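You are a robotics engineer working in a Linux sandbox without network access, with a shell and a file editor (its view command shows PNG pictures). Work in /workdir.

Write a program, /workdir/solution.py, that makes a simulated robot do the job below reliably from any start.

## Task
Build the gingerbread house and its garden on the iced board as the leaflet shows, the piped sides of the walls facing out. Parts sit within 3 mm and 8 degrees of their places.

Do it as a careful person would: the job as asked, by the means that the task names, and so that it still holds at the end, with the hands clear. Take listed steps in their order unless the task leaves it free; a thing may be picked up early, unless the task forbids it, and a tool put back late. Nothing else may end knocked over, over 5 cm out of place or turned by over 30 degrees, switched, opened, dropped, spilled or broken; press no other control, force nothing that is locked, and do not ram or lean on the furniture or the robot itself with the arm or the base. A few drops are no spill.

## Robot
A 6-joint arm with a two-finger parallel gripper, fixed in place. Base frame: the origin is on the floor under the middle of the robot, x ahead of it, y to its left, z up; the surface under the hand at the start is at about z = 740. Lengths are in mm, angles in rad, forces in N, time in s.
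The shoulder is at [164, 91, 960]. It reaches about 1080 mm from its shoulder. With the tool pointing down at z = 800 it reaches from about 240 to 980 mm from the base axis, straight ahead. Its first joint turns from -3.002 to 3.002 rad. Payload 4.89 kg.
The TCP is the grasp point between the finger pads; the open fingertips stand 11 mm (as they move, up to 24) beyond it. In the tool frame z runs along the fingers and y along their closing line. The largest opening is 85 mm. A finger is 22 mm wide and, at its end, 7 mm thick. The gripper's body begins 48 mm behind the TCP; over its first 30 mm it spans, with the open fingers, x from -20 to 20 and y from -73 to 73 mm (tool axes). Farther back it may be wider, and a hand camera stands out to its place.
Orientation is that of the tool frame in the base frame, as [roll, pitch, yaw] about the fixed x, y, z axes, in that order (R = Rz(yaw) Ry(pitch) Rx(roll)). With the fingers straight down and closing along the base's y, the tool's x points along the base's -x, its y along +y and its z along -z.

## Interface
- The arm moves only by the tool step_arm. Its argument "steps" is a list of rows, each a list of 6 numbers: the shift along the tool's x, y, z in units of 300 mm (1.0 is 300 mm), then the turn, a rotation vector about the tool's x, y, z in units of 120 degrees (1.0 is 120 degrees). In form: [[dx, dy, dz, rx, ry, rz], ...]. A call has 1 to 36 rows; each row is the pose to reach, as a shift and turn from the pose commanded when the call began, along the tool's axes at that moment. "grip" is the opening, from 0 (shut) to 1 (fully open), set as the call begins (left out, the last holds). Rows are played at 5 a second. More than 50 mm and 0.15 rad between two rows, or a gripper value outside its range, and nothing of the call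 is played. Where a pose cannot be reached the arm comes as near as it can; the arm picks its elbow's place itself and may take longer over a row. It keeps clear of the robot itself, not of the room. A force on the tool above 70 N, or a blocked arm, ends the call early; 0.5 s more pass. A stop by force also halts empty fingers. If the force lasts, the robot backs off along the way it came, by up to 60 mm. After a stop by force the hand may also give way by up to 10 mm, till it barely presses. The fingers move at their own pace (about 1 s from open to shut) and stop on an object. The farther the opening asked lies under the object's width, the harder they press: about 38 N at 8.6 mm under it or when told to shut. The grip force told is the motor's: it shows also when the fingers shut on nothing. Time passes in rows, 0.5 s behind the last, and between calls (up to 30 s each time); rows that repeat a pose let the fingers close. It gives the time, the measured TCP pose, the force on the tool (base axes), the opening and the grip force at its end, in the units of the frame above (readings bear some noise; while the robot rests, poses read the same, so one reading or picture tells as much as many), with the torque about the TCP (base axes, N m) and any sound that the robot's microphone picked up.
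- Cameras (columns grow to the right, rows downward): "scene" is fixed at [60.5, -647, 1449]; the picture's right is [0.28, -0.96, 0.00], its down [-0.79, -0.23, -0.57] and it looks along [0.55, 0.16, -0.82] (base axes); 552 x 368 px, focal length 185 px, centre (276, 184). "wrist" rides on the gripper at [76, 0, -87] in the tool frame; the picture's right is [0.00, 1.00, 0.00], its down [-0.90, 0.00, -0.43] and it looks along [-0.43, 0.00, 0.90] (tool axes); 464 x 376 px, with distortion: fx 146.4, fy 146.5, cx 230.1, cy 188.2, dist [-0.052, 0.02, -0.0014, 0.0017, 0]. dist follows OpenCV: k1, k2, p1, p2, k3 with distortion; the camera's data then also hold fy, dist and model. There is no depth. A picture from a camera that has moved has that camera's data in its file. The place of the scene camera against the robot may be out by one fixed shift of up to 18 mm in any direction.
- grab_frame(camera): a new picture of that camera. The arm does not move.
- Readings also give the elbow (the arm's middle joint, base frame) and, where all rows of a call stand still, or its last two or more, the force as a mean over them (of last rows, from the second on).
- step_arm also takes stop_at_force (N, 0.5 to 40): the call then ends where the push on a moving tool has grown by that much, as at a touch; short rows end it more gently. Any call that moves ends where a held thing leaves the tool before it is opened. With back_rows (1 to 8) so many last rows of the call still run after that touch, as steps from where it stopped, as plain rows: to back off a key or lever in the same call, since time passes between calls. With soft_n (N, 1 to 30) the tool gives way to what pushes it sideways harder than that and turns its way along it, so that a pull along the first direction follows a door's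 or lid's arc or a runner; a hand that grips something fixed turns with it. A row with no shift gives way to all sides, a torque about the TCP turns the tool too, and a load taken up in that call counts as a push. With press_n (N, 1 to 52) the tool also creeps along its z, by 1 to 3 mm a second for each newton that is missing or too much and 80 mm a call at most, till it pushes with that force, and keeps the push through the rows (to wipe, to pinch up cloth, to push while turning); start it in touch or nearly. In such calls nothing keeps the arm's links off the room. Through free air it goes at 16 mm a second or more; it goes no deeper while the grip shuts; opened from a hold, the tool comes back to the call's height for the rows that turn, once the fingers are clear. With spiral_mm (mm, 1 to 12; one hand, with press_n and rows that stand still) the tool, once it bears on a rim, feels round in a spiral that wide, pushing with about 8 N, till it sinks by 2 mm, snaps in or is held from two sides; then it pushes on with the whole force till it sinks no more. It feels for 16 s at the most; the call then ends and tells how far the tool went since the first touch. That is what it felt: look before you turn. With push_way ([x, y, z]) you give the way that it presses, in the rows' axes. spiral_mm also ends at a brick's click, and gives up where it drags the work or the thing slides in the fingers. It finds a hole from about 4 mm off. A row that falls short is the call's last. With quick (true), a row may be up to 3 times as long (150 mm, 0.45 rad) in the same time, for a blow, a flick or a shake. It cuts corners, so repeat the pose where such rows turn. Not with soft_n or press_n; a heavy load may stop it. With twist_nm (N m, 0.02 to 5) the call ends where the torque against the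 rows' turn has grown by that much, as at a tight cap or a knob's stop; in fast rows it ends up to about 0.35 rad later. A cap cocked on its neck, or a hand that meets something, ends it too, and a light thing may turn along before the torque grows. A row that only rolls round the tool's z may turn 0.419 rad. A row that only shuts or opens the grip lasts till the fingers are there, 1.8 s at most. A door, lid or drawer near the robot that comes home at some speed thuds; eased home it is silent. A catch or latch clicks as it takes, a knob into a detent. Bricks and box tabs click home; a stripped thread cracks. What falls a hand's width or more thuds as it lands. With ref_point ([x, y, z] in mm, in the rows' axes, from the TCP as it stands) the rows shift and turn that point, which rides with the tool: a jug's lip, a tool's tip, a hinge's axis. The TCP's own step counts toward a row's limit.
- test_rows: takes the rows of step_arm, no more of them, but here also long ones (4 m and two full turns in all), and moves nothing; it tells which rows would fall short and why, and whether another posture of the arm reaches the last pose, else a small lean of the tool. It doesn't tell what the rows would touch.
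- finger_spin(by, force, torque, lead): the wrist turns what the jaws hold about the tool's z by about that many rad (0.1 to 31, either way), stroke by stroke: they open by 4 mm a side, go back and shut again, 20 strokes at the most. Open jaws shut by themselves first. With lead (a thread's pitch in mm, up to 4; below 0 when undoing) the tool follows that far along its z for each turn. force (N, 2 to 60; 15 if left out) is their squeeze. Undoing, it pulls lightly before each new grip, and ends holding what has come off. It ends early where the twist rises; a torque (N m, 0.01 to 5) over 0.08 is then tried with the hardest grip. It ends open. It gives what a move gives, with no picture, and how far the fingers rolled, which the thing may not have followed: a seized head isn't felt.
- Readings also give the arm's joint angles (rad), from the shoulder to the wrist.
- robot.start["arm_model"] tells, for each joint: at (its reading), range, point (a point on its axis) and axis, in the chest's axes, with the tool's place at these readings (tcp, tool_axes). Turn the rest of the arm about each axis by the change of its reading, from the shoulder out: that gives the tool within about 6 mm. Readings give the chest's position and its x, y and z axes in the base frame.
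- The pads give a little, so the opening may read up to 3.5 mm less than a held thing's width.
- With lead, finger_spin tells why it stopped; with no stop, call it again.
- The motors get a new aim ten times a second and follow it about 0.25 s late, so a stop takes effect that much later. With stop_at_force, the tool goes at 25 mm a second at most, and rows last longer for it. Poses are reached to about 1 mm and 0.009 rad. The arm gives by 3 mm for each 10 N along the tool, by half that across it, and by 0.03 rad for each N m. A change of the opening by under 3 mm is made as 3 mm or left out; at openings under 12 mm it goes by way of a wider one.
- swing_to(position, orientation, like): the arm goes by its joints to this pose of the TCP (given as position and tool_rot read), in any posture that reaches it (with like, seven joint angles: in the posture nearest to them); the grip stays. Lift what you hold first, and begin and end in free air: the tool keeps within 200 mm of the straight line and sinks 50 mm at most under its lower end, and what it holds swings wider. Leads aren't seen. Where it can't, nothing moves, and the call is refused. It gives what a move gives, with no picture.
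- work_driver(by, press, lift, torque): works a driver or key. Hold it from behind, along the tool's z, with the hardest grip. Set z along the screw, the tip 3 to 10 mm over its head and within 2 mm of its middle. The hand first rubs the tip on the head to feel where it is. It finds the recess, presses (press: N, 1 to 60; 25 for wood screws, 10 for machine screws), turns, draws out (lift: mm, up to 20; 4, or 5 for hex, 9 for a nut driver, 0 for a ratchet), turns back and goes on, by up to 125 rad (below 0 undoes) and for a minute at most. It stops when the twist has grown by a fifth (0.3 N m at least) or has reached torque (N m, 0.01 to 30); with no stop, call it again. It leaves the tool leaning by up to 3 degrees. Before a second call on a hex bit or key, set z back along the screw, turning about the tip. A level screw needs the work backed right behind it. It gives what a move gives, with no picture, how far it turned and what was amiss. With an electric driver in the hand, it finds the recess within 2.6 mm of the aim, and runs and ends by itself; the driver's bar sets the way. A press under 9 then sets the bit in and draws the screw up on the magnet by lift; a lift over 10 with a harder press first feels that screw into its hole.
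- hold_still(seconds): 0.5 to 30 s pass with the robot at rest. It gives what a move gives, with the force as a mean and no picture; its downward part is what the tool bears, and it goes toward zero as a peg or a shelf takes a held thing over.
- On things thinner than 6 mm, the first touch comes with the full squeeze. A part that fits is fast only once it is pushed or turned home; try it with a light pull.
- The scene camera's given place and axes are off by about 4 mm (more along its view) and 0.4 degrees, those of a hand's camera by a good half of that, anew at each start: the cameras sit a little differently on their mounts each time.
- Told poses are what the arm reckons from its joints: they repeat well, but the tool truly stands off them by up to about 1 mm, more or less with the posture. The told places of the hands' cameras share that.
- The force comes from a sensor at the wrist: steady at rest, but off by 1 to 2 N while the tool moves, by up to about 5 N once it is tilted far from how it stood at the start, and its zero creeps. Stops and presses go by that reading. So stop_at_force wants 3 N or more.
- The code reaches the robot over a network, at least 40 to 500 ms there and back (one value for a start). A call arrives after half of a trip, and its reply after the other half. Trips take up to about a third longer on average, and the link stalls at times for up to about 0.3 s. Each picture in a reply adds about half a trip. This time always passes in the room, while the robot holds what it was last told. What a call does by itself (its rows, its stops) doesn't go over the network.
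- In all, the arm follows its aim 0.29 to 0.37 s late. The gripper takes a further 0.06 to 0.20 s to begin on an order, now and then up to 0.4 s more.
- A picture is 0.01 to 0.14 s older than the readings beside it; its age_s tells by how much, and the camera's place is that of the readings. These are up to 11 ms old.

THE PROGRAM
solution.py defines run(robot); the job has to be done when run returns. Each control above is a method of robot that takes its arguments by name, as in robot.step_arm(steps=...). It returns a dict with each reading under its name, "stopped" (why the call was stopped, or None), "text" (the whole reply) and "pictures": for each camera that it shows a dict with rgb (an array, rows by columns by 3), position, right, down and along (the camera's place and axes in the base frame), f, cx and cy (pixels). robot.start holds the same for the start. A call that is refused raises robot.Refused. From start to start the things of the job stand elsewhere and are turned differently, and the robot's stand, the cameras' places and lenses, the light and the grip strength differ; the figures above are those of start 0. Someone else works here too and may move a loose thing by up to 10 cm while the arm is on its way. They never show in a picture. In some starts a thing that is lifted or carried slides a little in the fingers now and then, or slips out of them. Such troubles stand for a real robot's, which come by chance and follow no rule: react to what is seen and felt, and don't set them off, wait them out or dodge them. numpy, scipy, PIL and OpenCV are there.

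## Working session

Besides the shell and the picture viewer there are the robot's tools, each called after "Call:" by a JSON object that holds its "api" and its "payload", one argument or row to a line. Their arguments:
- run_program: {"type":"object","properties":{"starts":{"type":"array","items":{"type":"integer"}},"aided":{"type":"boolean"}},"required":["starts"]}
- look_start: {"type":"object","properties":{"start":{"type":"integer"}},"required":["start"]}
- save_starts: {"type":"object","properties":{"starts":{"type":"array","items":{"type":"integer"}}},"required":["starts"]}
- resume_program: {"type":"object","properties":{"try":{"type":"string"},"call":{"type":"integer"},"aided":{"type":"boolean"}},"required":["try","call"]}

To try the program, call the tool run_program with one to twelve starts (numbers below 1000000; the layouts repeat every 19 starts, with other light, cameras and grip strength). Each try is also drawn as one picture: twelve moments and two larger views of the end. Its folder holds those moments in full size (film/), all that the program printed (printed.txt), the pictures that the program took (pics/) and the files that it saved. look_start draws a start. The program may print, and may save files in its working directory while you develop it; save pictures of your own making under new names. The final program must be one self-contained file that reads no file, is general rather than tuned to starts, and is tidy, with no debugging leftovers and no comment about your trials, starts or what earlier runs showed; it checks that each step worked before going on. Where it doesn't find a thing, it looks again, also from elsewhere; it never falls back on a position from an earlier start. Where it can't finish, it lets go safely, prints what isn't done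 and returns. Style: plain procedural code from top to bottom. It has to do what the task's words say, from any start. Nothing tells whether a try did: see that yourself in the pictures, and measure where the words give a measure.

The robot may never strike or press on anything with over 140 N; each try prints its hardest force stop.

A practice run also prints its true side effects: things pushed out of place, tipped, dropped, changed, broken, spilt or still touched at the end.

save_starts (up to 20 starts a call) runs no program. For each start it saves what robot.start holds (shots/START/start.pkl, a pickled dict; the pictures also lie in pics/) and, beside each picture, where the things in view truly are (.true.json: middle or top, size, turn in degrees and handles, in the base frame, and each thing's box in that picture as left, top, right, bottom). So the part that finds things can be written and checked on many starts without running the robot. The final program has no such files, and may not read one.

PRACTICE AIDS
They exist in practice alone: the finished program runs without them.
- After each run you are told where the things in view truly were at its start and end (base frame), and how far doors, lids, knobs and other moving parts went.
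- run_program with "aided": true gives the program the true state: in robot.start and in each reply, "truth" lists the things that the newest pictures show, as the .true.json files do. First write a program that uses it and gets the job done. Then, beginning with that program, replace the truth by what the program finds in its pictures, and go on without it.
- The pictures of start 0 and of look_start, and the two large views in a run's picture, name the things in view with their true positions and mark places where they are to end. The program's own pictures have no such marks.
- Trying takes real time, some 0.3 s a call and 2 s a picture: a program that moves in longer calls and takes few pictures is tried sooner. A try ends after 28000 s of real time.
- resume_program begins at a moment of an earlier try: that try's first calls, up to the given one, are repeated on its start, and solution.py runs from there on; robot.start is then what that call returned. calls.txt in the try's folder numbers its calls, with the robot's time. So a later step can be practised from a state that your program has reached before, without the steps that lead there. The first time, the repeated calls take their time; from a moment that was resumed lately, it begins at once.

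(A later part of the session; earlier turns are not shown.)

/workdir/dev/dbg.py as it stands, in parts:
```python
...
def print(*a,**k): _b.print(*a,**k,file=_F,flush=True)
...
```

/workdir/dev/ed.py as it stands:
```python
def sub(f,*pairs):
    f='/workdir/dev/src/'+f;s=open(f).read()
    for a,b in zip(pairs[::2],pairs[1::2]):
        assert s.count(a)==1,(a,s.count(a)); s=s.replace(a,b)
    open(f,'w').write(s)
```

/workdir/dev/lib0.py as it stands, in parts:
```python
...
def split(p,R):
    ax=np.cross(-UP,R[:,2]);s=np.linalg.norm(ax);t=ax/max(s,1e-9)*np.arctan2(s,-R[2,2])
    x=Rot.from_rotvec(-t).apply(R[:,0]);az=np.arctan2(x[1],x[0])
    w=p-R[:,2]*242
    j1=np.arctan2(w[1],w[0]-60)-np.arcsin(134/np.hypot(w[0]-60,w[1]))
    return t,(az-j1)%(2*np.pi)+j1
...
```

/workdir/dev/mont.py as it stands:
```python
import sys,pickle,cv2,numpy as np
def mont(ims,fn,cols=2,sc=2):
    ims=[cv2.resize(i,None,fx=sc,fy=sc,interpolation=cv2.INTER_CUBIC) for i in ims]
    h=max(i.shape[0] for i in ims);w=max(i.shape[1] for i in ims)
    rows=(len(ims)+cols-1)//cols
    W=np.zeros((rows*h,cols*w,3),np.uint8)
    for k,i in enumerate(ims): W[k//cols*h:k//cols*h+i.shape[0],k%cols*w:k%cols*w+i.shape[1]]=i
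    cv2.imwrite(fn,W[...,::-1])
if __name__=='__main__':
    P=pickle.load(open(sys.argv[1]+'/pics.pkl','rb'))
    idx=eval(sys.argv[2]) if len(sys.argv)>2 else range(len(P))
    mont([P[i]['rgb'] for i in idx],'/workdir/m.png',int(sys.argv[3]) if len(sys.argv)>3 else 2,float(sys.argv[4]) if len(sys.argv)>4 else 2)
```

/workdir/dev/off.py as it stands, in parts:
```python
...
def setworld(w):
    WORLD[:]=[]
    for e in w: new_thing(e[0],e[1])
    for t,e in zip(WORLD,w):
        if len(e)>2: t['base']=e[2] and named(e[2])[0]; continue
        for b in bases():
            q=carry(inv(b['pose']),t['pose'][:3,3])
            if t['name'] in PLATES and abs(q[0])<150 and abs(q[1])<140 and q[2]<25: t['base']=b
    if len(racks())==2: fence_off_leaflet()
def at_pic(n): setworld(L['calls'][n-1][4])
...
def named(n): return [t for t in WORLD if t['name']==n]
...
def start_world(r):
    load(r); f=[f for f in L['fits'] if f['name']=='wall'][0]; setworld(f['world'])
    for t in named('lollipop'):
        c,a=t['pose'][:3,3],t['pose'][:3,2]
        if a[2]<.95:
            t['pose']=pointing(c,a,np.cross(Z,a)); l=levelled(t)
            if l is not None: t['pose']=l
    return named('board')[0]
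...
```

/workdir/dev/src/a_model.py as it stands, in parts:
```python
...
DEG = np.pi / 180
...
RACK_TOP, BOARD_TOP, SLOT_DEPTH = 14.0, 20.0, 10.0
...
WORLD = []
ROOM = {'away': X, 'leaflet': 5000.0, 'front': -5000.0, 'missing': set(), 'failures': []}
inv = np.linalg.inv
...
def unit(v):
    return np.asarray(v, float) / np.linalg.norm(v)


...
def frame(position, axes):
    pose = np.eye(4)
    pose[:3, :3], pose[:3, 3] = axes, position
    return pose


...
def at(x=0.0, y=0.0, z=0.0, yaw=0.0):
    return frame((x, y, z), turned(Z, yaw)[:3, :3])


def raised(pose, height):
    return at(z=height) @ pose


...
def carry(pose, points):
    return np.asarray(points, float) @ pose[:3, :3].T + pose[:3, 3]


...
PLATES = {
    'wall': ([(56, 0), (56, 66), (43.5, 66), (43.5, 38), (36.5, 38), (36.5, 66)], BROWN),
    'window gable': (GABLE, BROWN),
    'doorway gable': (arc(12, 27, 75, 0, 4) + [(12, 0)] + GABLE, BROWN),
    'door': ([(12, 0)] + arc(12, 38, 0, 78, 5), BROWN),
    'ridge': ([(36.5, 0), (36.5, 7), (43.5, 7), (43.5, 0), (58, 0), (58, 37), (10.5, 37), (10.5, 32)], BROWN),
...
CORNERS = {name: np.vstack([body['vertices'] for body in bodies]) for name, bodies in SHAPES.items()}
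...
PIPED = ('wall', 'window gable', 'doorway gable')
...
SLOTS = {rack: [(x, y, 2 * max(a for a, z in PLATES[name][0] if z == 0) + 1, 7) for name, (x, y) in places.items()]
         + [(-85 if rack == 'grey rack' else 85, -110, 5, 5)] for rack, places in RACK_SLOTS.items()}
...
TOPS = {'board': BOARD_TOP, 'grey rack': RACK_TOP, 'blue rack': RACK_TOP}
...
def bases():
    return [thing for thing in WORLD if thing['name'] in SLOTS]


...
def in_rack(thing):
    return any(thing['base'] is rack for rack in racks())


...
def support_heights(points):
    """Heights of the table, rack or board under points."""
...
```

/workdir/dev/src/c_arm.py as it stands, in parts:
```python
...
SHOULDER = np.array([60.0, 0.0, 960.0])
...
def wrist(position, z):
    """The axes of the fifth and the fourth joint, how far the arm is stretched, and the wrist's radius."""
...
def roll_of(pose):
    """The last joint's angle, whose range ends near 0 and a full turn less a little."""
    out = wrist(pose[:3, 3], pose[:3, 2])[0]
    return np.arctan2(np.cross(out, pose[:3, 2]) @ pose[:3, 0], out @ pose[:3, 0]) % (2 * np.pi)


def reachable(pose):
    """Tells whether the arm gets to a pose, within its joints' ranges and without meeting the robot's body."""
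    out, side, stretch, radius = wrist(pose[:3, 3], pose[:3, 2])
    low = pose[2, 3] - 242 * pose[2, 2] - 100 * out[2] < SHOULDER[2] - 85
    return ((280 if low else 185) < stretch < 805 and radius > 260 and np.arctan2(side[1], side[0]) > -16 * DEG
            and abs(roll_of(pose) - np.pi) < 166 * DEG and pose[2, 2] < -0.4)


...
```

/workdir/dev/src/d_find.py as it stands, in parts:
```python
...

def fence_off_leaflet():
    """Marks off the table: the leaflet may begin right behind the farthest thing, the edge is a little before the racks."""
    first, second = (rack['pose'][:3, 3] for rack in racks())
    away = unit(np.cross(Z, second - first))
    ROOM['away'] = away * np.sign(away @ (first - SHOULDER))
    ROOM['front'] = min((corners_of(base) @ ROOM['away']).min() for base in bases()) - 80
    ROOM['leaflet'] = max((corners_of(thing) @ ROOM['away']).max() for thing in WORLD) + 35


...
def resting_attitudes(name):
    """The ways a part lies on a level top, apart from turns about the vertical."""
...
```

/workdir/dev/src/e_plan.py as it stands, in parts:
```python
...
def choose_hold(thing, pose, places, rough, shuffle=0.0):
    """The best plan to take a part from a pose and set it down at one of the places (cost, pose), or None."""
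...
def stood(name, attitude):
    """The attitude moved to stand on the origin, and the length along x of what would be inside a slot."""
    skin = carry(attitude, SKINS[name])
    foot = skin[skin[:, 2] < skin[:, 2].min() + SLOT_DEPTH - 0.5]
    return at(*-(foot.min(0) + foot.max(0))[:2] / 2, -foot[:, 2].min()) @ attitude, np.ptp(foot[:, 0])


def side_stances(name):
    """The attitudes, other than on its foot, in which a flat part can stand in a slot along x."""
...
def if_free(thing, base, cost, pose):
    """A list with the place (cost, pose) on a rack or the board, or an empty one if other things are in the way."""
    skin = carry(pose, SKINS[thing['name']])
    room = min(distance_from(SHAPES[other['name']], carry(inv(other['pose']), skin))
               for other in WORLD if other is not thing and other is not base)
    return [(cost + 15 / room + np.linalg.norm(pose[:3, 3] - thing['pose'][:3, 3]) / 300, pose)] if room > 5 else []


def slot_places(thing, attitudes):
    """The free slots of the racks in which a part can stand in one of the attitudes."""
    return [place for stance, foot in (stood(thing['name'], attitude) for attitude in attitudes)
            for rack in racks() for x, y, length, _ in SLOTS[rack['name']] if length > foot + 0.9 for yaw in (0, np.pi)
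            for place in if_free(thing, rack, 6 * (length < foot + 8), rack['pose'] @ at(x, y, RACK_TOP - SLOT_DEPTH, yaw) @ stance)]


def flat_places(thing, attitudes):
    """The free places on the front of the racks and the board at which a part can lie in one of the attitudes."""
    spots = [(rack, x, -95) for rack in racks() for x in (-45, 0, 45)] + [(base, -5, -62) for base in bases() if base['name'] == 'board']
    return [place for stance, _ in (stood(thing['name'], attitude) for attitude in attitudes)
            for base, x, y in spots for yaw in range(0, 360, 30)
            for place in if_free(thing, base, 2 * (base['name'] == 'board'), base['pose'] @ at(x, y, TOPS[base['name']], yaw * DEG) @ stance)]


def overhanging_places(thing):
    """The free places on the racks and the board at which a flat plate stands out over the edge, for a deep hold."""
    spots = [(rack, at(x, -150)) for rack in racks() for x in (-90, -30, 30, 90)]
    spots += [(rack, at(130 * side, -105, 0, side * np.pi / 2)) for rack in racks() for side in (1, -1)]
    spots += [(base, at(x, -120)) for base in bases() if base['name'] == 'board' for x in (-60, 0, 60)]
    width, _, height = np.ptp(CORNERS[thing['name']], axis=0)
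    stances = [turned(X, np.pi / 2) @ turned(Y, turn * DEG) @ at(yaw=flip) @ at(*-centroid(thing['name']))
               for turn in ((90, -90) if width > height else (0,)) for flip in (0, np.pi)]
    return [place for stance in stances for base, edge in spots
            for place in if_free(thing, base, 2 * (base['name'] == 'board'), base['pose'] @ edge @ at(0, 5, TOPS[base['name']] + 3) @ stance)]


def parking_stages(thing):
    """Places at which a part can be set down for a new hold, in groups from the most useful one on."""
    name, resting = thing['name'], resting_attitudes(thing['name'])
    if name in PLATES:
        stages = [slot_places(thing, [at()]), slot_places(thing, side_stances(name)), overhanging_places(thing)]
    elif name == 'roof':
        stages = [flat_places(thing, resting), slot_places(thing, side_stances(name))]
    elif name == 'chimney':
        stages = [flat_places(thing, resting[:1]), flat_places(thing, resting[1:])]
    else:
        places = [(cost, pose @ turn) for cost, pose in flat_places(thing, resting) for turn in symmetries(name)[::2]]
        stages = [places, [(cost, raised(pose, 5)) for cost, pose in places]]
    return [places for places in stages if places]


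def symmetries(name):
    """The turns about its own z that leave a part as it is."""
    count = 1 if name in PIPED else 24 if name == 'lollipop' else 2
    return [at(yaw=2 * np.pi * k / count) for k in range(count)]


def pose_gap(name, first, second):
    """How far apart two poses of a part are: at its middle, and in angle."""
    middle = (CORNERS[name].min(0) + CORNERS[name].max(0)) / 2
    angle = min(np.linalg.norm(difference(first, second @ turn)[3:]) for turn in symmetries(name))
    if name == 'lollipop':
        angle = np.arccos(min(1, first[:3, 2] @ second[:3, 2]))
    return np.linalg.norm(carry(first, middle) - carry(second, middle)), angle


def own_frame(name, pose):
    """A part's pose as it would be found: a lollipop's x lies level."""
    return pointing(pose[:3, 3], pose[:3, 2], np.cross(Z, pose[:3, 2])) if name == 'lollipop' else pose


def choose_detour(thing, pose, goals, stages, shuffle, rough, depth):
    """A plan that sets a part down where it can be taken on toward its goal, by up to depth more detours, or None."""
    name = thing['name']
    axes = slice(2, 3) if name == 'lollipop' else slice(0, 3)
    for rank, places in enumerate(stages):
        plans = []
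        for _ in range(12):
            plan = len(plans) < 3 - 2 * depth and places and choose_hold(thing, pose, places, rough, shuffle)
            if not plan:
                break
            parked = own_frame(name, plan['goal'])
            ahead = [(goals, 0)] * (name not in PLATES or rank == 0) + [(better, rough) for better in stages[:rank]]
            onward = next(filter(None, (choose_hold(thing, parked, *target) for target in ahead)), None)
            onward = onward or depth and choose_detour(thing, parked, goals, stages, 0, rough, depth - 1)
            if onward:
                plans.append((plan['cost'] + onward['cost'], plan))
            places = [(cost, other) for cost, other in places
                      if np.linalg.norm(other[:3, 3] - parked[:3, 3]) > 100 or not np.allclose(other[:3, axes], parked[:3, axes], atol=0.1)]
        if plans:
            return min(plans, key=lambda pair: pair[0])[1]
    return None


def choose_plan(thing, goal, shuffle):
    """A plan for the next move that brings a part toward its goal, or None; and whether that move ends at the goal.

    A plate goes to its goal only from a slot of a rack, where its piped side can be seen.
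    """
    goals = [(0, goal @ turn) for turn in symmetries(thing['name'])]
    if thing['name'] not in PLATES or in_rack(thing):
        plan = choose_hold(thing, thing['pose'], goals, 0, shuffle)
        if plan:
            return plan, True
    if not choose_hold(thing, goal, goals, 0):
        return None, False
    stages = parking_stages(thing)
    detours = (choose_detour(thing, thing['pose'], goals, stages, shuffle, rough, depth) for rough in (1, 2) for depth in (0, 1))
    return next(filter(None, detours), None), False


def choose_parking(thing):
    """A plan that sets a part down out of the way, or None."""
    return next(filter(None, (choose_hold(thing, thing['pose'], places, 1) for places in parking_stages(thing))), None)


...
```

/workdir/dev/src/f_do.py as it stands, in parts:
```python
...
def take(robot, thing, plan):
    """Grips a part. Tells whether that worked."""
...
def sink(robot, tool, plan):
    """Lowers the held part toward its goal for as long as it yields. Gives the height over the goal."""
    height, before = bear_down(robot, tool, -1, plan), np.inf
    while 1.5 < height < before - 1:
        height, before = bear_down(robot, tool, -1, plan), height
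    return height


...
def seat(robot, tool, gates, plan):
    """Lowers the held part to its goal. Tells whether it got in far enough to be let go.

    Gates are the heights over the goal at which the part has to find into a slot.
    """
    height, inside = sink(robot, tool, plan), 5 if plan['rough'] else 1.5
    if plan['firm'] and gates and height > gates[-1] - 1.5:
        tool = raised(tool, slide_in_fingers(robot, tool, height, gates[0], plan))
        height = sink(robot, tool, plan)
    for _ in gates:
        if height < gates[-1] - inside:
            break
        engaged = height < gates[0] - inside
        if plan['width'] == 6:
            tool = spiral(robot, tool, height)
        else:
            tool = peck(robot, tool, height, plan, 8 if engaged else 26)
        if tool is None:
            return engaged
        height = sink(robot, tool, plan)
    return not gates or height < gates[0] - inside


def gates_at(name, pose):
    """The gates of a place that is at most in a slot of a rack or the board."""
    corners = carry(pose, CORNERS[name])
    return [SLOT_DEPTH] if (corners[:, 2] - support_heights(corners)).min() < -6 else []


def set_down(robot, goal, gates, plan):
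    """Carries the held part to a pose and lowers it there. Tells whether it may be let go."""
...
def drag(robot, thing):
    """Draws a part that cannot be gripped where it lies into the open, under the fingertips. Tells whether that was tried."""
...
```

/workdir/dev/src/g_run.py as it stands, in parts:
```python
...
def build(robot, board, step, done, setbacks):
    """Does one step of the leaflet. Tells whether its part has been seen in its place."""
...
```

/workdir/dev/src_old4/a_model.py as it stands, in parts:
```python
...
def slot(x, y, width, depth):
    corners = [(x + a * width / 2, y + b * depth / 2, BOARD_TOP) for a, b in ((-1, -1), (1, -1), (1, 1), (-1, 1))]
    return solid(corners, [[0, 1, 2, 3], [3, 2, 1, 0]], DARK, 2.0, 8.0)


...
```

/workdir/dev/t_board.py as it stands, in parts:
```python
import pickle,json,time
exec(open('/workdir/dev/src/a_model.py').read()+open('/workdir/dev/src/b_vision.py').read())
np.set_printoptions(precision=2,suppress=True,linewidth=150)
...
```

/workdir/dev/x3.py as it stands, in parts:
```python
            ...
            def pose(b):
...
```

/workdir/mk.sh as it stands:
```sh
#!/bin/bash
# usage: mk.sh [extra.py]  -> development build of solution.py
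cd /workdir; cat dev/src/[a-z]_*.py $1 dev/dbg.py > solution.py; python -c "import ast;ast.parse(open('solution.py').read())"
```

```bash
cd /workdir && cat > /tmp/a.py <<'E'
exec(open('dev/off.py').read())
for r in sorted(glob.glob('runs/0[2-3]*_start*')):
    if not os.path.exists(r+'/log.pkl') or r[5:8] in ('028','029','030','031','032','036','037','038'): continue
    try: start_world(r[5:])
    except Exception as e: continue
    g,b,bd=(named(n)[0]['pose'][:3,3] for n in ('grey rack','blue rack','board'))
    ax=unit(g-b); mid=(g+b)/2; out=[]
    for i,c in enumerate(L['calls'],1):
        q=c[2]
        if 'position' not in q or c[0]!='step_arm': continue
        T=frame(q['position'],Rotation.from_euler('xyz',q['tool_rot']).as_matrix())
        o,side,st,rad=wrist(T[:3,3],T[:3,2]); w=T[:3,3]-242*T[:3,2]-100*o-134*side
        out.append((round((w-mid)@ax),i))
    print(r[5:],int(r.split('start')[1])%19,sorted(out)[-1:],end=' | ')
E
python /tmp/a.py
```

```text
020_start197 7 [(410, 109)] | 021_start209 0 [(456, 88)] | 021_start218 9 [(554, 510)] | 022_start233 5 [(482, 210)] | 022_start235 7 [(458, 54)] | 022_start238 10 [(479, 575)] | 022_start239 11 [(478, 199)] | 022_start244 16 [(485, 183)] | 033_start247 0 [(431, 75)] | 033_start249 2 [(489, 185)] | 033_start251 4 [(499, 433)] | 033_start253 6 [(499, 83)] | 033_start254 7 [(459, 634)] | 033_start256 9 [(487, 384)] | 033_start257 10 [(479, 502)] | 033_start260 13 [(476, 85)] | 039_start274 8 [(581, 371)] | 
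```

```bash
cd /workdir && cp -r dev/src dev/src_old7 && cat > /tmp/e.py <<'E'
exec(open('dev/ed.py').read())
sub('a_model.py',"ROOM = {'away': X, 'leaflet': 5000.0, 'front': -5000.0, 'missing': set(), 'failures': []}",
 "ROOM = {'away': X, 'leaflet': 5000.0, 'front': -5000.0, 'along': -Y, 'wall': 5000.0, 'missing': set(), 'failures': []}")
sub('c_arm.py','''    """Tells whether the arm gets to a pose, within its joints' ranges and without meeting the robot's body."""
    out, side, stretch, radius = wrist(pose[:3, 3], pose[:3, 2])
    low = pose[2, 3] - 242 * pose[2, 2] - 100 * out[2] < SHOULDER[2] - 85
    return ((280 if low else 185) < stretch < 805 and radius > 260 and np.arctan2(side[1], side[0]) > -16 * DEG
            and abs(roll_of(pose) - np.pi) < 166 * DEG and pose[2, 2] < -0.4)
''','''    """Tells whether the arm gets to a pose, within its joints' ranges and without meeting the robot's body or the wall."""
    out, side, stretch, radius = wrist(pose[:3, 3], pose[:3, 2])
    forearm = pose[:3, 3] - 242 * pose[:3, 2] - 100 * out - 134 * side
    return ((280 if forearm[2] < SHOULDER[2] - 85 else 185) < stretch < 805 and radius > 260
            and np.arctan2(side[1], side[0]) > -16 * DEG and forearm @ ROOM['along'] < ROOM['wall'] - 75
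            and abs(roll_of(pose) - np.pi) < 166 * DEG and pose[2, 2] < -0.4)
''')
sub('d_find.py','''def fence_off_leaflet():
''','''def fence_off_wall():
    """Marks off the end of the table beyond the first rack, where a wall may stand."""
    first, second = (rack['pose'][:3, 3] for rack in racks())
    ROOM['along'] = unit(first - second)
    ROOM['wall'] = (first + second) / 2 @ ROOM['along'] + 615


def fence_off_leaflet():
''')
sub('g_run.py','''    fence_off_leaflet()
    for name, count''','''    fence_off_wall()
    fence_off_leaflet()
    for name, count''')
sub('e_plan.py','''def slot_places(thing, attitudes):
    """The free slots of the racks in which a part can stand in one of the attitudes."""
    return [place for stance, foot in (stood(thing['name'], attitude) for attitude in attitudes)
            for rack in racks() for x, y, length, _ in SLOTS[rack['name']] if length > foot + 0.9 for yaw in (0, np.pi)
            for place in if_free(thing, rack, 6 * (length < foot + 8), rack['pose'] @ at(x, y, RACK_TOP - SLOT_DEPTH, yaw) @ stance)]
''','''def slot_places(thing, attitudes, tight=False):
    """The free slots of the racks, the tight or the roomy ones, in which a part can stand in one of the attitudes."""
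    return [place for stance, foot in (stood(thing['name'], attitude) for attitude in attitudes)
            for rack in racks() for x, y, length, _ in SLOTS[rack['name']] if length > foot + 0.9 and (length < foot + 8) == tight
            for yaw in (0, np.pi) for place in if_free(thing, rack, 0, rack['pose'] @ at(x, y, RACK_TOP - SLOT_DEPTH, yaw) @ stance)]
''',
'''    spots = [(rack, at(x, -150)) for rack in racks() for x in (-90, -30, 30, 90)]
    spots += [(rack, at(130 * side, -105, 0, side * np.pi / 2)) for rack in racks() for side in (1, -1)]
    spots += [(base, at(x, -120)) for base in bases() if base['name'] == 'board' for x in (-60, 0, 60)]
''','''    spots = [(1.5, rack, at(x, -150)) for rack in racks() for x in (-90, -30, 30, 90)]
    spots += [(0, rack, at(130 * side, -105, 0, side * np.pi / 2)) for rack in racks() for side in (1, -1)]
    spots += [(2, base, at(x, -120)) for base in bases() if base['name'] == 'board' for x in (-60, 0, 60)]
''',
'''    return [place for stance in stances for base, edge in spots
            for place in if_free(thing, base, 2 * (base['name'] == 'board'), base['pose'] @ edge @ at(0, 5, TOPS[base['name']] + 3) @ stance)]
''','''    return [place for stance in stances for cost, base, edge in spots
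            for place in if_free(thing, base, cost, base['pose'] @ edge @ at(0, 6, TOPS[base['name']] + 3) @ stance)]
''',
'''    """Places at which a part can be set down for a new hold, in groups from the most useful one on."""
    name, resting = thing['name'], resting_attitudes(thing['name'])
    if name in PLATES:
        stages = [slot_places(thing, [at()]), slot_places(thing, side_stances(name)), overhanging_places(thing)]
    elif name == 'roof':
        stages = [flat_places(thing, resting), slot_places(thing, side_stances(name))]
    elif name == 'chimney':
        stages = [flat_places(thing, resting[:1]), flat_places(thing, resting[1:])]
    else:
        places = [(cost, pose @ turn) for cost, pose in flat_places(thing, resting) for turn in symmetries(name)[::2]]
        stages = [places, [(cost, raised(pose, 5)) for cost, pose in places]]
    return [places for places in stages if places]
''','''    """Places at which a part can be set down for a new hold, in groups from the most useful one on.

    With each group comes whether its places are tight, and so want a better hold than the others.
    """
    name, resting = thing['name'], resting_attitudes(thing['name'])
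    if name in PLATES:
        stages = [(slot_places(thing, stances, tight), tight) for stances in ([at()], side_stances(name)) for tight in (False, True)]
        stages.append((overhanging_places(thing), False))
    elif name == 'roof':
        stages = [(flat_places(thing, resting), False)] + [(slot_places(thing, side_stances(name), tight), False) for tight in (False, True)]
    elif name == 'chimney':
        stages = [(flat_places(thing, attitudes), False) for attitudes in (resting[:1], resting[1:])]
    else:
        places = [(cost, pose @ turn) for cost, pose in flat_places(thing, resting) for turn in symmetries(name)[::2]]
        stages = [([(cost, raised(pose, height)) for cost, pose in places], False) for height in (0, 5)]
    return [(places, tight) for places, tight in stages if places]


def gates_at(name, pose):
    """The heights over a place, which is at most in a slot of a rack or the board, at which a part has to find into a slot."""
    corners = carry(pose, CORNERS[name])
    return [SLOT_DEPTH] if (corners[:, 2] - support_heights(corners)).min() < -6 else []


def is_ready(name, pose):
    """Tells whether a part may go to its goal from a pose: a plate from a slot, upright if its piped side has to be seen."""
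    return name not in PLATES or bool(gates_at(name, pose)) and abs(pose[2, 1]) < 0.15 and (name not in PIPED or pose[2, 2] > 0.98)
''',
'''    for rank, places in enumerate(stages):
        plans = []
        for _ in range(12):
            plan = len(plans) < 3 - 2 * depth and places and choose_hold(thing, pose, places, rough, shuffle)
            if not plan:
                break
            parked = own_frame(name, plan['goal'])
            ahead = [(goals, 0)] * (name not in PLATES or rank == 0) + [(better, rough) for better in stages[:rank]]
''','''    for rank, (places, tight) in enumerate(stages):
        plans, places = [], [(cost, other) for cost, other in places if np.hypot(*pose_gap(name, pose, other) * np.array([1, 60])) > 15]
        for _ in range(12):
            plan = len(plans) < 3 - 2 * depth and places and choose_hold(thing, pose, places, rough - tight, shuffle)
            if not plan:
                break
            parked = own_frame(name, plan['goal'])
            ahead = [(goals, 0)] * is_ready(name, parked) + [(better, rough - narrow) for better, narrow in stages[:rank]]
''',
'''    """A plan for the next move that brings a part toward its goal, or None; and whether that move ends at the goal.

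    A plate goes to its goal only from a slot of a rack, where its piped side can be seen.
    """
    goals = [(0, goal @ turn) for turn in symmetries(thing['name'])]
    if thing['name'] not in PLATES or in_rack(thing):
''','''    """A plan for the next move that brings a part toward its goal, or None; and whether that move ends at the goal."""
    goals = [(0, goal @ turn) for turn in symmetries(thing['name'])]
    if is_ready(thing['name'], thing['pose']):
''',
'''(choose_hold(thing, thing['pose'], places, 1) for places in parking_stages(thing))''','''(choose_hold(thing, thing['pose'], places, 1 - tight) for places, tight in parking_stages(thing))''')
sub('f_do.py','''def gates_at(name, pose):
    """The gates of a place that is at most in a slot of a rack or the board."""
    corners = carry(pose, CORNERS[name])
    return [SLOT_DEPTH] if (corners[:, 2] - support_heights(corners)).min() < -6 else []


''','',
'''    height, inside = sink(robot, tool, plan), 5 if plan['rough'] else 1.5
''','''    height, inside = sink(robot, tool, plan), 7.3 if plan['rough'] else 1.5
''')
sub('../off.py',"    if len(racks())==2: fence_off_leaflet()","    if len(racks())==2: fence_off_leaflet(); fence_off_wall()")
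E
python /tmp/e.py && cat dev/x_inject.py && (python dev/t_flat.py 033_start247 1 0 2 11 18 > /tmp/f1.txt 2>&1 & python dev/t_flat.py 033_start253 2 1 3 7 14 > /tmp/f2.txt 2>&1; wait; cat /tmp/f1.txt /tmp/f2.txt)
```

```text
# ======== practice only: lets go of some parts in mid-carry, to exercise the recovery
_R=np.random.default_rng();_INJ={'left':None,'had':[]}
_take0,_play0=take,play
def take(robot,thing,plan):
    _INJ['left']=None;r=_take0(robot,thing,plan);key=(thing['name'],len([t for t in WORLD if t['base'] and t['base']['name']=='board']))
    if r and key not in _INJ['had']:
        _INJ['had'].append(key)
        if _R.random()<0.3: _INJ['left']=int(_R.integers(5,24))
    return r
def play(robot,poses,free=False,**o):
    k=_INJ['left']
    if k is None or not ARM['held']: return _play0(robot,poses,free,**o)
    if k>=len(poses) and 'stop_at_force' not in o:
        _INJ['left']-=len(poses);return _play0(robot,poses,free,**o)
    _INJ['left']=None
    if 'stop_at_force' in o: k=0
    k=max(0,k-2)
    if k: _play0(robot,poses[:k],False,**o)
    _play0(robot,(poses[k:]+poses[-1:]*3)[:4] if 'stop_at_force' not in o else [ARM['aim']]*3,False,grip=min(1,(ARM['opening']+7)/85))
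    raise Dropped
Traceback (most recent call last):
  File "/workdir/dev/t_flat.py", line 16, in <module>
    t0=time.time(); p,d=choose_plan(t,board['pose']@place,0)
                        ~~~~~~~~~~~^^^^^^^^^^^^^^^^^^^^^^^^^
  File "<string>", line 1516, in choose_plan
  File "<string>", line 1515, in <genexpr>
  File "<string>", line 1493, in choose_detour
TypeError: can't multiply sequence by non-int of type 'numpy.bool'
Traceback (most recent call last):
  File "/workdir/dev/t_flat.py", line 16, in <module>
    t0=time.time(); p,d=choose_plan(t,board['pose']@place,0)
                        ~~~~~~~~~~~^^^^^^^^^^^^^^^^^^^^^^^^^
  File "<string>", line 1516, in choose_plan
  File "<string>", line 1515, in <genexpr>
  File "<string>", line 1493, in choose_detour
TypeError: can't multiply sequence by non-int of type 'numpy.bool'
```

```bash
cd /workdir && cat > /tmp/e.py <<'E'
exec(open('dev/ed.py').read())
sub('e_plan.py',"[(flat_places(thing, resting), False)] + [(slot_places(thing, side_stances(name), tight), False) for tight in (False, True)]","[(flat_places(thing, resting), False), (slot_places(thing, side_stances(name)), False)]",
"    return name not in PLATES or bool(gates_at(name, pose)) and abs(pose[2, 1]) < 0.15 and (name not in PIPED or pose[2, 2] > 0.98)",
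"    return name not in PLATES or bool(gates_at(name, pose) and abs(pose[2, 1]) < 0.15 and (name not in PIPED or pose[2, 2] > 0.98))")
E
python /tmp/e.py;  (python dev/t_flat.py 033_start247 1 0 2 11 18 > /tmp/f1.txt 2>&1 & python dev/t_flat.py 033_start253 2 1 3 7 14 > /tmp/f2.txt 2>&1; wait; cat /tmp/f1.txt /tmp/f2.txt)
```

```text
wall z763 r1 w66 l0 c11>flat 4s | r1 w66 l52 c12>side 1s | r0 w6 l90 c8>up 1s | r0 w6 l90 c2>goal 0s
wall z763 r1 w66 l0 c10>flat 4s | r1 w66 l45 c12>side 2s | r0 w6 l90 c8>up 1s | r0 w6 l90 c2>goal 0s
window gable z763 r1 w64 l0 c13>flat 2s | r1 w54 l45 c16>side 1s | r0 w6 l90 c6>up 0s | r0 w6 l90 c2>goal 0s
window gable z763 r1 w64 l0 c14>flat 2s | r1 w54 l45 c18>side 1s | r0 w6 l90 c6>up 1s | r0 w6 l90 c2>goal 0s
pointed tree z763 r1 w35 l0 c10>flat 2s | r1 w35 l45 c11>up 3s | r0 w6 l90 c6>goal 1s
pointed tree z757 r1 w35 l0 c9>flat 2s | r1 w35 l45 c11>up 3s | r0 w6 l90 c6>goal 1s
fence z757 r1 w38 l0 c9>flat 14s | r1 w38 l52 c11>side 2s | r0 w6 l90 c8>goal 0s
fence z757 r1 w38 l0 c9>flat 11s | r1 w38 l52 c11>side 3s | r0 w6 l90 c8>goal 0s
wall z763 r1 w66 l0 c10>flat 3s | r1 w66 l52 c11>side 3s | r0 w6 l90 c8>up 0s | r0 w6 l90 c2>goal 0s
wall z763 r1 w66 l0 c10>flat 4s | r1 w66 l52 c11>side 3s | r0 w6 l90 c8>up 0s | r0 w6 l90 c2>goal 0s
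doorway gable z757 r1 w64 l0 c9>flat 3s | r1 w54 l45 c16>side 1s | r0 w6 l90 c6>up 0s | r0 w6 l90 c2>goal 0s
doorway gable z763 r1 w54 l0 c13>flat 5s | r1 w54 l45 c17>side 1s | r0 w6 l90 c6>up 0s | r0 w6 l90 c2>goal 0s
ridge z757 r1 w37 l0 c9>flat 3s | r1 w37 l45 c11>side 2s | r0 w6 l90 c9>goal 0s
ridge z757 r1 w37 l0 c10>flat 3s | r1 w37 l45 c11>side 2s | r0 w6 l90 c10>goal 0s
man z757 r1 w20 l0 c9>flat 4s | r1 w42 l45 c11>up 1s | r0 w6 l90 c2>goal 0s
man z757 r1 w20 l0 c9>flat 2s | r1 w42 l45 c12>up 1s | r0 w6 l90 c2>goal 0s
```

```bash
cd /workdir && ./mk.sh dev/x_inject.py
```

```text
(no output)
```

Call:
{"api": "run_program", "payload": {
  "starts": [266,267,271,274],
  "aided": true
}}

```text
start 266: the program ran to its end; ended at 2508 s after 836 calls; force stops 0; side effects: none; picture: runs/040_start266/film.png
truly, at the start (base frame, mm): iced board middle [433.0, -540.0, 750.0], turned -135.0 degrees; biscuit door middle [557.0, -359.0, 769.0], turned -135.0 degrees; ridge biscuit middle [94.0, -732.0, 762.0], turned -135.0 degrees; biscuit chimney middle [513.0, -218.0, 771.0], turned -63.0 degrees; iced snowman middle [239.0, -656.0, 775.0], turned -135.0 degrees; biscuit wall middle [706.0, -289.0, 777.0], turned -135.0 degrees; doorway gable middle [745.0, -335.0, 789.0], turned -135.0 degrees; roof biscuit middle [620.0, -137.0, 764.0], turned -4.0 degrees; forked tree half middle [649.0, -430.0, 779.0], turned -135.0 degrees; pointed tree half middle [607.0, -388.0, 784.0], turned -135.0 degrees; gingerbread man middle [603.0, -313.0, 778.0], turned -135.0 degrees; biscuit fence middle [674.0, -243.0, 763.0], turned -135.0 degrees; pink lollipop middle [445.0, -310.0, 746.0], turned -118.0 degrees; biscuit wall middle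 [169.0, -805.0, 777.0], turned -135.0 degrees; window gable middle [215.0, -844.0, 789.0], turned -135.0 degrees; roof biscuit middle [49.0, -653.0, 764.0], turned 24.0 degrees
truly, at the end (base frame, mm): iced board middle [433.0, -540.0, 750.0], turned -135.0 degrees; biscuit door middle [410.0, -544.0, 775.0], turned 135.0 degrees; ridge biscuit middle [94.0, -732.0, 762.0], turned -135.0 degrees; biscuit chimney middle [513.0, -218.0, 771.0], turned -63.0 degrees; iced snowman middle [333.0, -598.0, 781.0], turned -136.0 degrees; biscuit wall middle [712.0, -321.0, 765.0], turned -135.0 degrees; doorway gable middle [748.0, -338.0, 790.0], turned -135.0 degrees; roof biscuit middle [620.0, -137.0, 764.0], turned -4.0 degrees; forked tree half middle [554.0, -504.0, 785.0], turned -135.0 degrees; pointed tree half middle [554.0, -504.0, 800.0], turned 135.0 degrees; gingerbread man middle [454.0, -455.0, 784.0], turned -135.0 degrees; biscuit fence middle [430.0, -403.0, 769.0], turned -135.0 degrees; pink lollipop middle [344.0, -488.0, 775.0], turned -124.0 degrees; biscuit wall middle [442.0, -601.0, 783.0], turned -45.0 degrees; window gable middle [215.0, -844.0, 789.0], turned -135.0 degrees; roof biscuit middle [49.0, -654.0, 764.0], turned 24.0 degrees
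 drag-wall NOPLAN-wall drag-wall NOPLAN-wall drag-wall NOPLAN-wall drag-wall NOPLAN-wall drag-wall FAIL-wall seek-snow-NONE FAIL-snow NOPLAN-wall drag-wall NOPLAN-wall drag-wall NOPLAN-wall drag-wall NOPLAN-wall drag-wall NOPLAN-wall drag-wall NOPLAN-wall drag-wall FAIL-wall seek-snow-NONE FAIL-snow | Not in place: wall, window gable, doorway gable, roof, roof, ridge, chimney, snowman
calls 836 real 3490 cpu 955

start 267: the program ran to its end; ended at 1777 s after 876 calls; force stops 0; side effects: none; picture: runs/040_start267/film.png
truly, at the start (base frame, mm): iced board middle [469.0, -504.0, 750.0], turned -135.0 degrees; biscuit door middle [597.0, -323.0, 769.0], turned -139.0 degrees; ridge biscuit middle [117.0, -701.0, 762.0], turned -139.0 degrees; biscuit chimney middle [527.0, -285.0, 771.0], turned -87.0 degrees; iced snowman middle [266.0, -636.0, 775.0], turned -139.0 degrees; biscuit wall middle [750.0, -263.0, 777.0], turned -139.0 degrees; doorway gable middle [786.0, -311.0, 789.0], turned -139.0 degrees; roof biscuit middle [680.0, -130.0, 764.0], turned 160.0 degrees; forked tree half middle [684.0, -400.0, 779.0], turned -139.0 degrees; pointed tree half middle [645.0, -355.0, 784.0], turned -139.0 degrees; gingerbread man middle [646.0, -281.0, 778.0], turned -139.0 degrees; biscuit fence middle [721.0, -215.0, 763.0], turned -139.0 degrees; pink lollipop middle [471.0, -234.0, 746.0], turned 170.0 degrees; biscuit wall middle [186.0, -780.0, 777.0], turned -139.0 degrees; window gable middle [229.0, -822.0, 789.0], turned -139.0 degrees; roof biscuit middle [64.0, -650.0, 764.0], turned -161.0 degrees
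truly, at the end (base frame, mm): iced board middle [469.0, -504.0, 750.0], turned -135.0 degrees; biscuit door middle [445.0, -508.0, 775.0], turned 135.0 degrees; ridge biscuit middle [503.0, -539.0, 851.0], turned -45.0 degrees; biscuit chimney middle [502.0, -539.0, 872.0], turned -136.0 degrees; iced snowman middle [368.0, -562.0, 781.0], turned -135.0 degrees; biscuit wall middle [530.0, -513.0, 783.0], turned 135.0 degrees; doorway gable middle [475.0, -511.0, 805.0], turned -135.0 degrees; roof biscuit middle [530.0, -513.0, 836.0], turned 135.0 degrees; forked tree half middle [589.0, -469.0, 785.0], turned -135.0 degrees; pointed tree half middle [588.0, -468.0, 800.0], turned 136.0 degrees; gingerbread man middle [490.0, -419.0, 784.0], turned 44.0 degrees; biscuit fence middle [465.0, -366.0, 769.0], turned -135.0 degrees; pink lollipop middle [416.0, -415.0, 775.0], turned 18.0 degrees; biscuit wall middle [477.0, -566.0, 783.0], turned -45.0 degrees; window gable middle [531.0, -568.0, 805.0], turned 45.0 degrees; roof biscuit middle [477.0, -566.0, 836.0], turned 135.0 degrees
DROP-wind seek-wind det-wind DROP-door seek-door det-door DROP-chim seek-chim NOPLAN-chim drag-chim DROP-poin seek-poin DROP-man seek-man DROP-man seek-man det-man det-man det-man det-loll unconf-loll det-loll str str DROP-fenc seek-fenc | The house and its garden are built.
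calls 876 real 2435 cpu 355

start 271: the program ran to its end; ended at 2257 s after 935 calls; force stops 0; side effects: gh door broken; picture: runs/040_start271/film.png
truly, at the start (base frame, mm): iced board middle [551.0, -604.0, 750.0], turned -135.0 degrees; biscuit door middle [628.0, -359.0, 769.0], turned -135.0 degrees; ridge biscuit middle [156.0, -742.0, 762.0], turned -135.0 degrees; biscuit chimney middle [540.0, -241.0, 771.0], turned -22.0 degrees; biscuit wall middle [776.0, -288.0, 777.0], turned -135.0 degrees; doorway gable middle [815.0, -334.0, 789.0], turned -135.0 degrees; roof biscuit middle [666.0, -144.0, 764.0], turned -99.0 degrees; forked tree half middle [720.0, -430.0, 779.0], turned -135.0 degrees; pointed tree half middle [677.0, -387.0, 784.0], turned -135.0 degrees; gingerbread man middle [674.0, -313.0, 778.0], turned -135.0 degrees; biscuit fence middle [745.0, -243.0, 763.0], turned -135.0 degrees; biscuit wall middle [230.0, -817.0, 777.0], turned -135.0 degrees; window gable middle [276.0, -856.0, 789.0], turned -135.0 degrees; roof biscuit middle [69.0, -712.0, 764.0], turned 148.0 degrees; forked tree half middle [371.0, -760.0, 779.0], turned -135.0 degrees; pointed tree half middle [329.0, -718.0, 784.0], turned -135.0 degrees
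truly, at the end (base frame, mm): iced board middle [551.0, -604.0, 750.0], turned -135.0 degrees; biscuit door middle [527.0, -607.0, 775.0], turned 134.0 degrees; ridge biscuit middle [588.0, -639.0, 852.0], turned -47.0 degrees; iced snowman middle [450.0, -661.0, 781.0], turned -136.0 degrees; biscuit wall middle [614.0, -613.0, 783.0], turned 134.0 degrees; doorway gable middle [560.0, -610.0, 805.0], turned -135.0 degrees; roof biscuit middle [614.0, -612.0, 836.0], turned -46.0 degrees; forked tree half middle [673.0, -570.0, 785.0], turned -135.0 degrees; pointed tree half middle [673.0, -570.0, 800.0], turned 129.0 degrees; gingerbread man middle [573.0, -519.0, 784.0], turned -136.0 degrees; biscuit fence middle [549.0, -466.0, 769.0], turned -135.0 degrees; pink lollipop middle [500.0, -515.0, 775.0], turned -5.0 degrees; biscuit wall middle [562.0, -665.0, 783.0], turned -46.0 degrees; window gable middle [616.0, -667.0, 805.0], turned 44.0 degrees; roof biscuit middle [520.0, -706.0, 790.0], turned 137.0 degrees; forked tree half middle [517.0, -727.0, 785.0], turned -136.0 degrees
 DROP-fork seek-fork DROP-man seek-man str str det-loll miss-door DROP-door seek-door NOPLAN-door drag-door det-door det-door det-door miss-door det-door drag-door-NONE miss-door det-door miss-door det-door miss-door det-door miss-door FAIL-door miss-door miss-door drag-door-NONE miss-door miss-door | The house and its garden are built.
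calls 935 real 2856 cpu 371

start 274: the program ran to its end; ended at 5176 s after 2042 calls; force stops 0; side effects: none; picture: runs/040_start274/film.png
truly, at the start (base frame, mm): iced board middle [439.0, -403.0, 750.0], turned -138.0 degrees; biscuit door middle [566.0, -185.0, 769.0], turned -142.0 degrees; ridge biscuit middle [80.0, -594.0, 762.0], turned -137.0 degrees; biscuit chimney middle [683.0, -308.0, 751.0], turned -64.0 degrees; iced snowman middle [227.0, -525.0, 775.0], turned -137.0 degrees; biscuit wall middle [722.0, -133.0, 777.0], turned -142.0 degrees; doorway gable middle [755.0, -183.0, 789.0], turned -142.0 degrees; roof biscuit middle [585.0, -38.0, 764.0], turned 176.0 degrees; forked tree half middle [649.0, -266.0, 779.0], turned -142.0 degrees; pointed tree half middle [612.0, -219.0, 784.0], turned -142.0 degrees; gingerbread man middle [617.0, -145.0, 778.0], turned -142.0 degrees; biscuit fence middle [695.0, -83.0, 763.0], turned -142.0 degrees; pink lollipop middle [510.0, -90.0, 769.0], turned -142.0 degrees; biscuit wall middle [151.0, -671.0, 777.0], turned -137.0 degrees; window gable middle [196.0, -711.0, 789.0], turned -137.0 degrees; roof biscuit middle [57.0, -516.0, 764.0], turned 55.0 degrees
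truly, at the end (base frame, mm): iced board middle [442.0, -399.0, 750.0], turned -137.0 degrees; biscuit door middle [419.0, -401.0, 775.0], turned 133.0 degrees; ridge biscuit middle [324.0, -595.0, 757.0], turned 125.0 degrees; biscuit chimney middle [683.0, -308.0, 751.0], turned -64.0 degrees; iced snowman middle [340.0, -453.0, 781.0], turned -137.0 degrees; doorway gable middle [449.0, -407.0, 805.0], turned -137.0 degrees; roof biscuit middle [504.0, -411.0, 836.0], turned 133.0 degrees; forked tree half middle [403.0, -518.0, 785.0], turned -138.0 degrees; pointed tree half middle [565.0, -368.0, 800.0], turned 133.0 degrees; gingerbread man middle [467.0, -315.0, 784.0], turned -137.0 degrees; biscuit fence middle [444.0, -261.0, 769.0], turned -137.0 degrees; pink lollipop middle [393.0, -308.0, 775.0], turned -174.0 degrees; biscuit wall middle [449.0, -462.0, 783.0], turned -47.0 degrees; window gable middle [504.0, -465.0, 805.0], turned 43.0 degrees; roof biscuit middle [436.0, -634.0, 750.0], turned 24.0 degrees; forked tree half middle [564.0, -368.0, 785.0], turned -137.0 degrees
 amiss[11] drag-ridg aside-ridg det-poin nopeck-poin det-ridg miss-ridg det-ridg miss-ridg det-ridg drag-ridg det-ridg miss-ridg det-ridg miss-ridg det-ridg miss-ridg FAIL-ridg det-ridg miss-ridg det-ridg miss-ridg det-ridg drag-ridg det-ridg miss-ridg det-ridg miss-ridg det-ridg miss-ridg FAIL-ridg | Not in place: ridge, chimney
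calls 2042 real 6787 cpu 953
```

```bash
cd /workdir; cat > dev/cl.sh <<'E'
#!/bin/bash
# usage: cl.sh run from to [width]: condensed log between calls
grep -E "=====|plan@|sink|take@|peck|spiral|examine|!|drag@|DROP|seek|review|confirm|aside|build@|slide|search_base|EXC" /workdir/runs/$1*/log.txt | grep -v choose_plan | awk -v a=$2 -v b=$3 '{ if (match($0,/@[0-9]+/)) n=substr($0,RSTART+1,RLENGTH-1)+0; if (match($0,/^=====.* [0-9]+$/)) n=$NF+0; if (n>=a && n<=b) print }' | sed 's/ yaw / /g;s/ tilt /\//g;s/  */ /g; s/tool ([^)]*\/\([0-9.]*\)) -> ([^)]*\/\([0-9.]*\))/\1>\2/; s/ xy \[[^]]*\]//; s/sink@[0-9]*: /s/; s/cpu [0-9]*//; s/\.[0-9]\([,/)]\| -\)/\1/g; s/ None / /; s/opening/o/; s/force/f/' | awk '/=====|plan@/{printf "\n"} {printf "%s |",$0}' | cut -c1-${4:-420}
echo
E
chmod +x dev/cl.sh; for s in 266 271 274; do tail -1 runs/040_start$s/log.txt | cut -c1-1500; done; dev/cl.sh 040_start266 0 260
```

```text
EVENTS DROP-wall seek-wall NOPLAN-wall drag-wall NOPLAN-wall drag-wall NOPLAN-wall drag-wall NOPLAN-wall drag-wall NOPLAN-wall drag-wall NOPLAN-wall drag-wall FAIL-wall DROP-fork seek-fork DROP-snow seek-snow-NONE seek-snow-NONE FAIL-snow str unconf-loll str DROP-fenc seek-fenc NOPLAN-wall drag-wall NOPLAN-wall drag-wall NOPLAN-wall drag-wall NOPLAN-wall drag-wall NOPLAN-wall drag-wall NOPLAN-wall drag-wall FAIL-wall seek-snow-NONE FAIL-snow NOPLAN-wall drag-wall NOPLAN-wall drag-wall NOPLAN-wall drag-wall NOPLAN-wall drag-wall NOPLAN-wall drag-wall NOPLAN-wall drag-wall FAIL-wall seek-snow-NONE FAIL-snow
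EVENTS DROP-door seek-door det-door DROP-door seek-door det-door miss-door miss-door drag-door-NONE miss-door miss-door miss-door miss-door FAIL-door DROP-roof seek-roof DROP-fork seek-fork DROP-man seek-man str str det-loll miss-door DROP-door seek-door NOPLAN-door drag-door det-door det-door det-door miss-door det-door drag-door-NONE miss-door det-door miss-door det-door miss-door det-door miss-door FAIL-door miss-door miss-door drag-door-NONE miss-door miss-door
EVENTS DROP-wind seek-wind det-wind rebase det-wind det-wind DROP-ridg seek-ridg-NONE seek-ridg det-ridg miss-ridg seek-ridg NOPLAN-ridg drag-ridg-NONE det-ridg miss-ridg det-ridg miss-ridg FAIL-ridg miss-ridg drag-ridg-NONE aside-ridg DROP-fork seek-fork miss-ridg drag-ridg aside-ridg det-fork DROP-fork seek-fork miss-ridg drag-ridg aside-ridg unconf-fork seek-fork det-fork unconf-fork seek-fork det-fork det-fork unconf-fork seek-fork det-fork det-fork unconf-fork det-fork DROP-fork seek-fork miss-ridg drag-ridg aside-ridg det-fork miss-fork det-fork det-fork det-fork det-fork det-fork nopeck-fork det-fork drag-fork det-fork det-fork det-poin DROP-man seek-man amiss[11] det-poin det-poin str det-ridg DROP-ridg seek-ridg amiss[11] drag-ridg aside-ridg det-poin nopeck-poin det-ridg miss-ridg det-ridg miss-ridg det-ridg drag-ridg det-ridg miss-ridg det-ridg miss-ridg det-ridg miss-ridg FAIL-ridg det-ridg miss-ridg det-ridg miss-ridg det-ridg drag-ridg det-ridg miss-ridg det-ridg miss-ridg det-ridg miss-ridg FAIL-ridg
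 search_base@2: board True  | search_base@15: grey rack True  | search_base@19: blue rack True  | examine@27: roof (49,-653,754.0 23/0)  | examine@31: roof (620,-136,754 -4/0)  | examine@35: lollipop (431,-304,748 -108/80)  | examine@39: lollipop (150,-589,785.0 0/0)  | examine@43: chimney (513,-217,771 -62/0)  |
===== wall 43 |
 plan@47 cost 1.7 w 6 179.9>180.0 goal (441,-601,750 -45/0) [10] | take@51: o 4.4 f 36.4  | s5.5  | build@63: done [0.9 0.4]  |
===== wall 63 |
 plan@67 cost 1.7 w 6 179.9>180.0 goal (495,-547,750.0 134/0) [10] | take@71: o 4.8 f 36.7  | ! 74 ['heard: thud'] | DROP-wall (636,-375,932 -165/179) | examine@87: wall (689,-299,755.9 44/71)  | seek@87: seek-wall  | review@95: none  |
===== wall 95 | examine@103: wall (689,-299,756.1 44/71)  | choose_drag@103: (710,-308,794.9 100/180) [-5.21 29.54 0. ]  | drag@108: drag-wall  | examine@116: wall (689,-299,755.6 44/71)  | choose_drag@116: (711,-308,794.6 100/180) [-5.21 29.54 0. ]  | drag@121: drag-wall  | examine@129: wall (689,-299,755.7 44/71)  | choose_drag@129: (711,-308,794.7 100/180) [-5.21 29.54 0. ]  | drag@134: drag-wall  | examine@142: w
===== door 181 |
 plan@185 cost 3.9 w 6 180.0>180.0 goal (410,-543,750.0 134/0) [10] | take@189: o 4.8 f 36.9  | s0.1  | build@200: done [0.9 0.3]  |
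===== forked tree 200 |
 plan@204 cost 1.8 w 6 180.0>180.0 goal (398,-659,750 -135/0) [10] | take@208: o 3.9 f 36.6  | DROP-fork (397,-659,855.8 45/179) | examine@225: forked tree (398,-659,750.0 45/0)  | seek@225: seek-fork  | review@234: none  |
===== forked tree 234 | examine@243: forked tree (397,-659,749.6 45/0)  | build@243: done [0.5 1. ]  |
===== forked tree 243 |
 plan@247 cost 1.8 w 6 179.9>180.0 goal (554,-504,750 -135/0) [10] | take@251: o 4.4 f 36.9  | s-0.1  |
```

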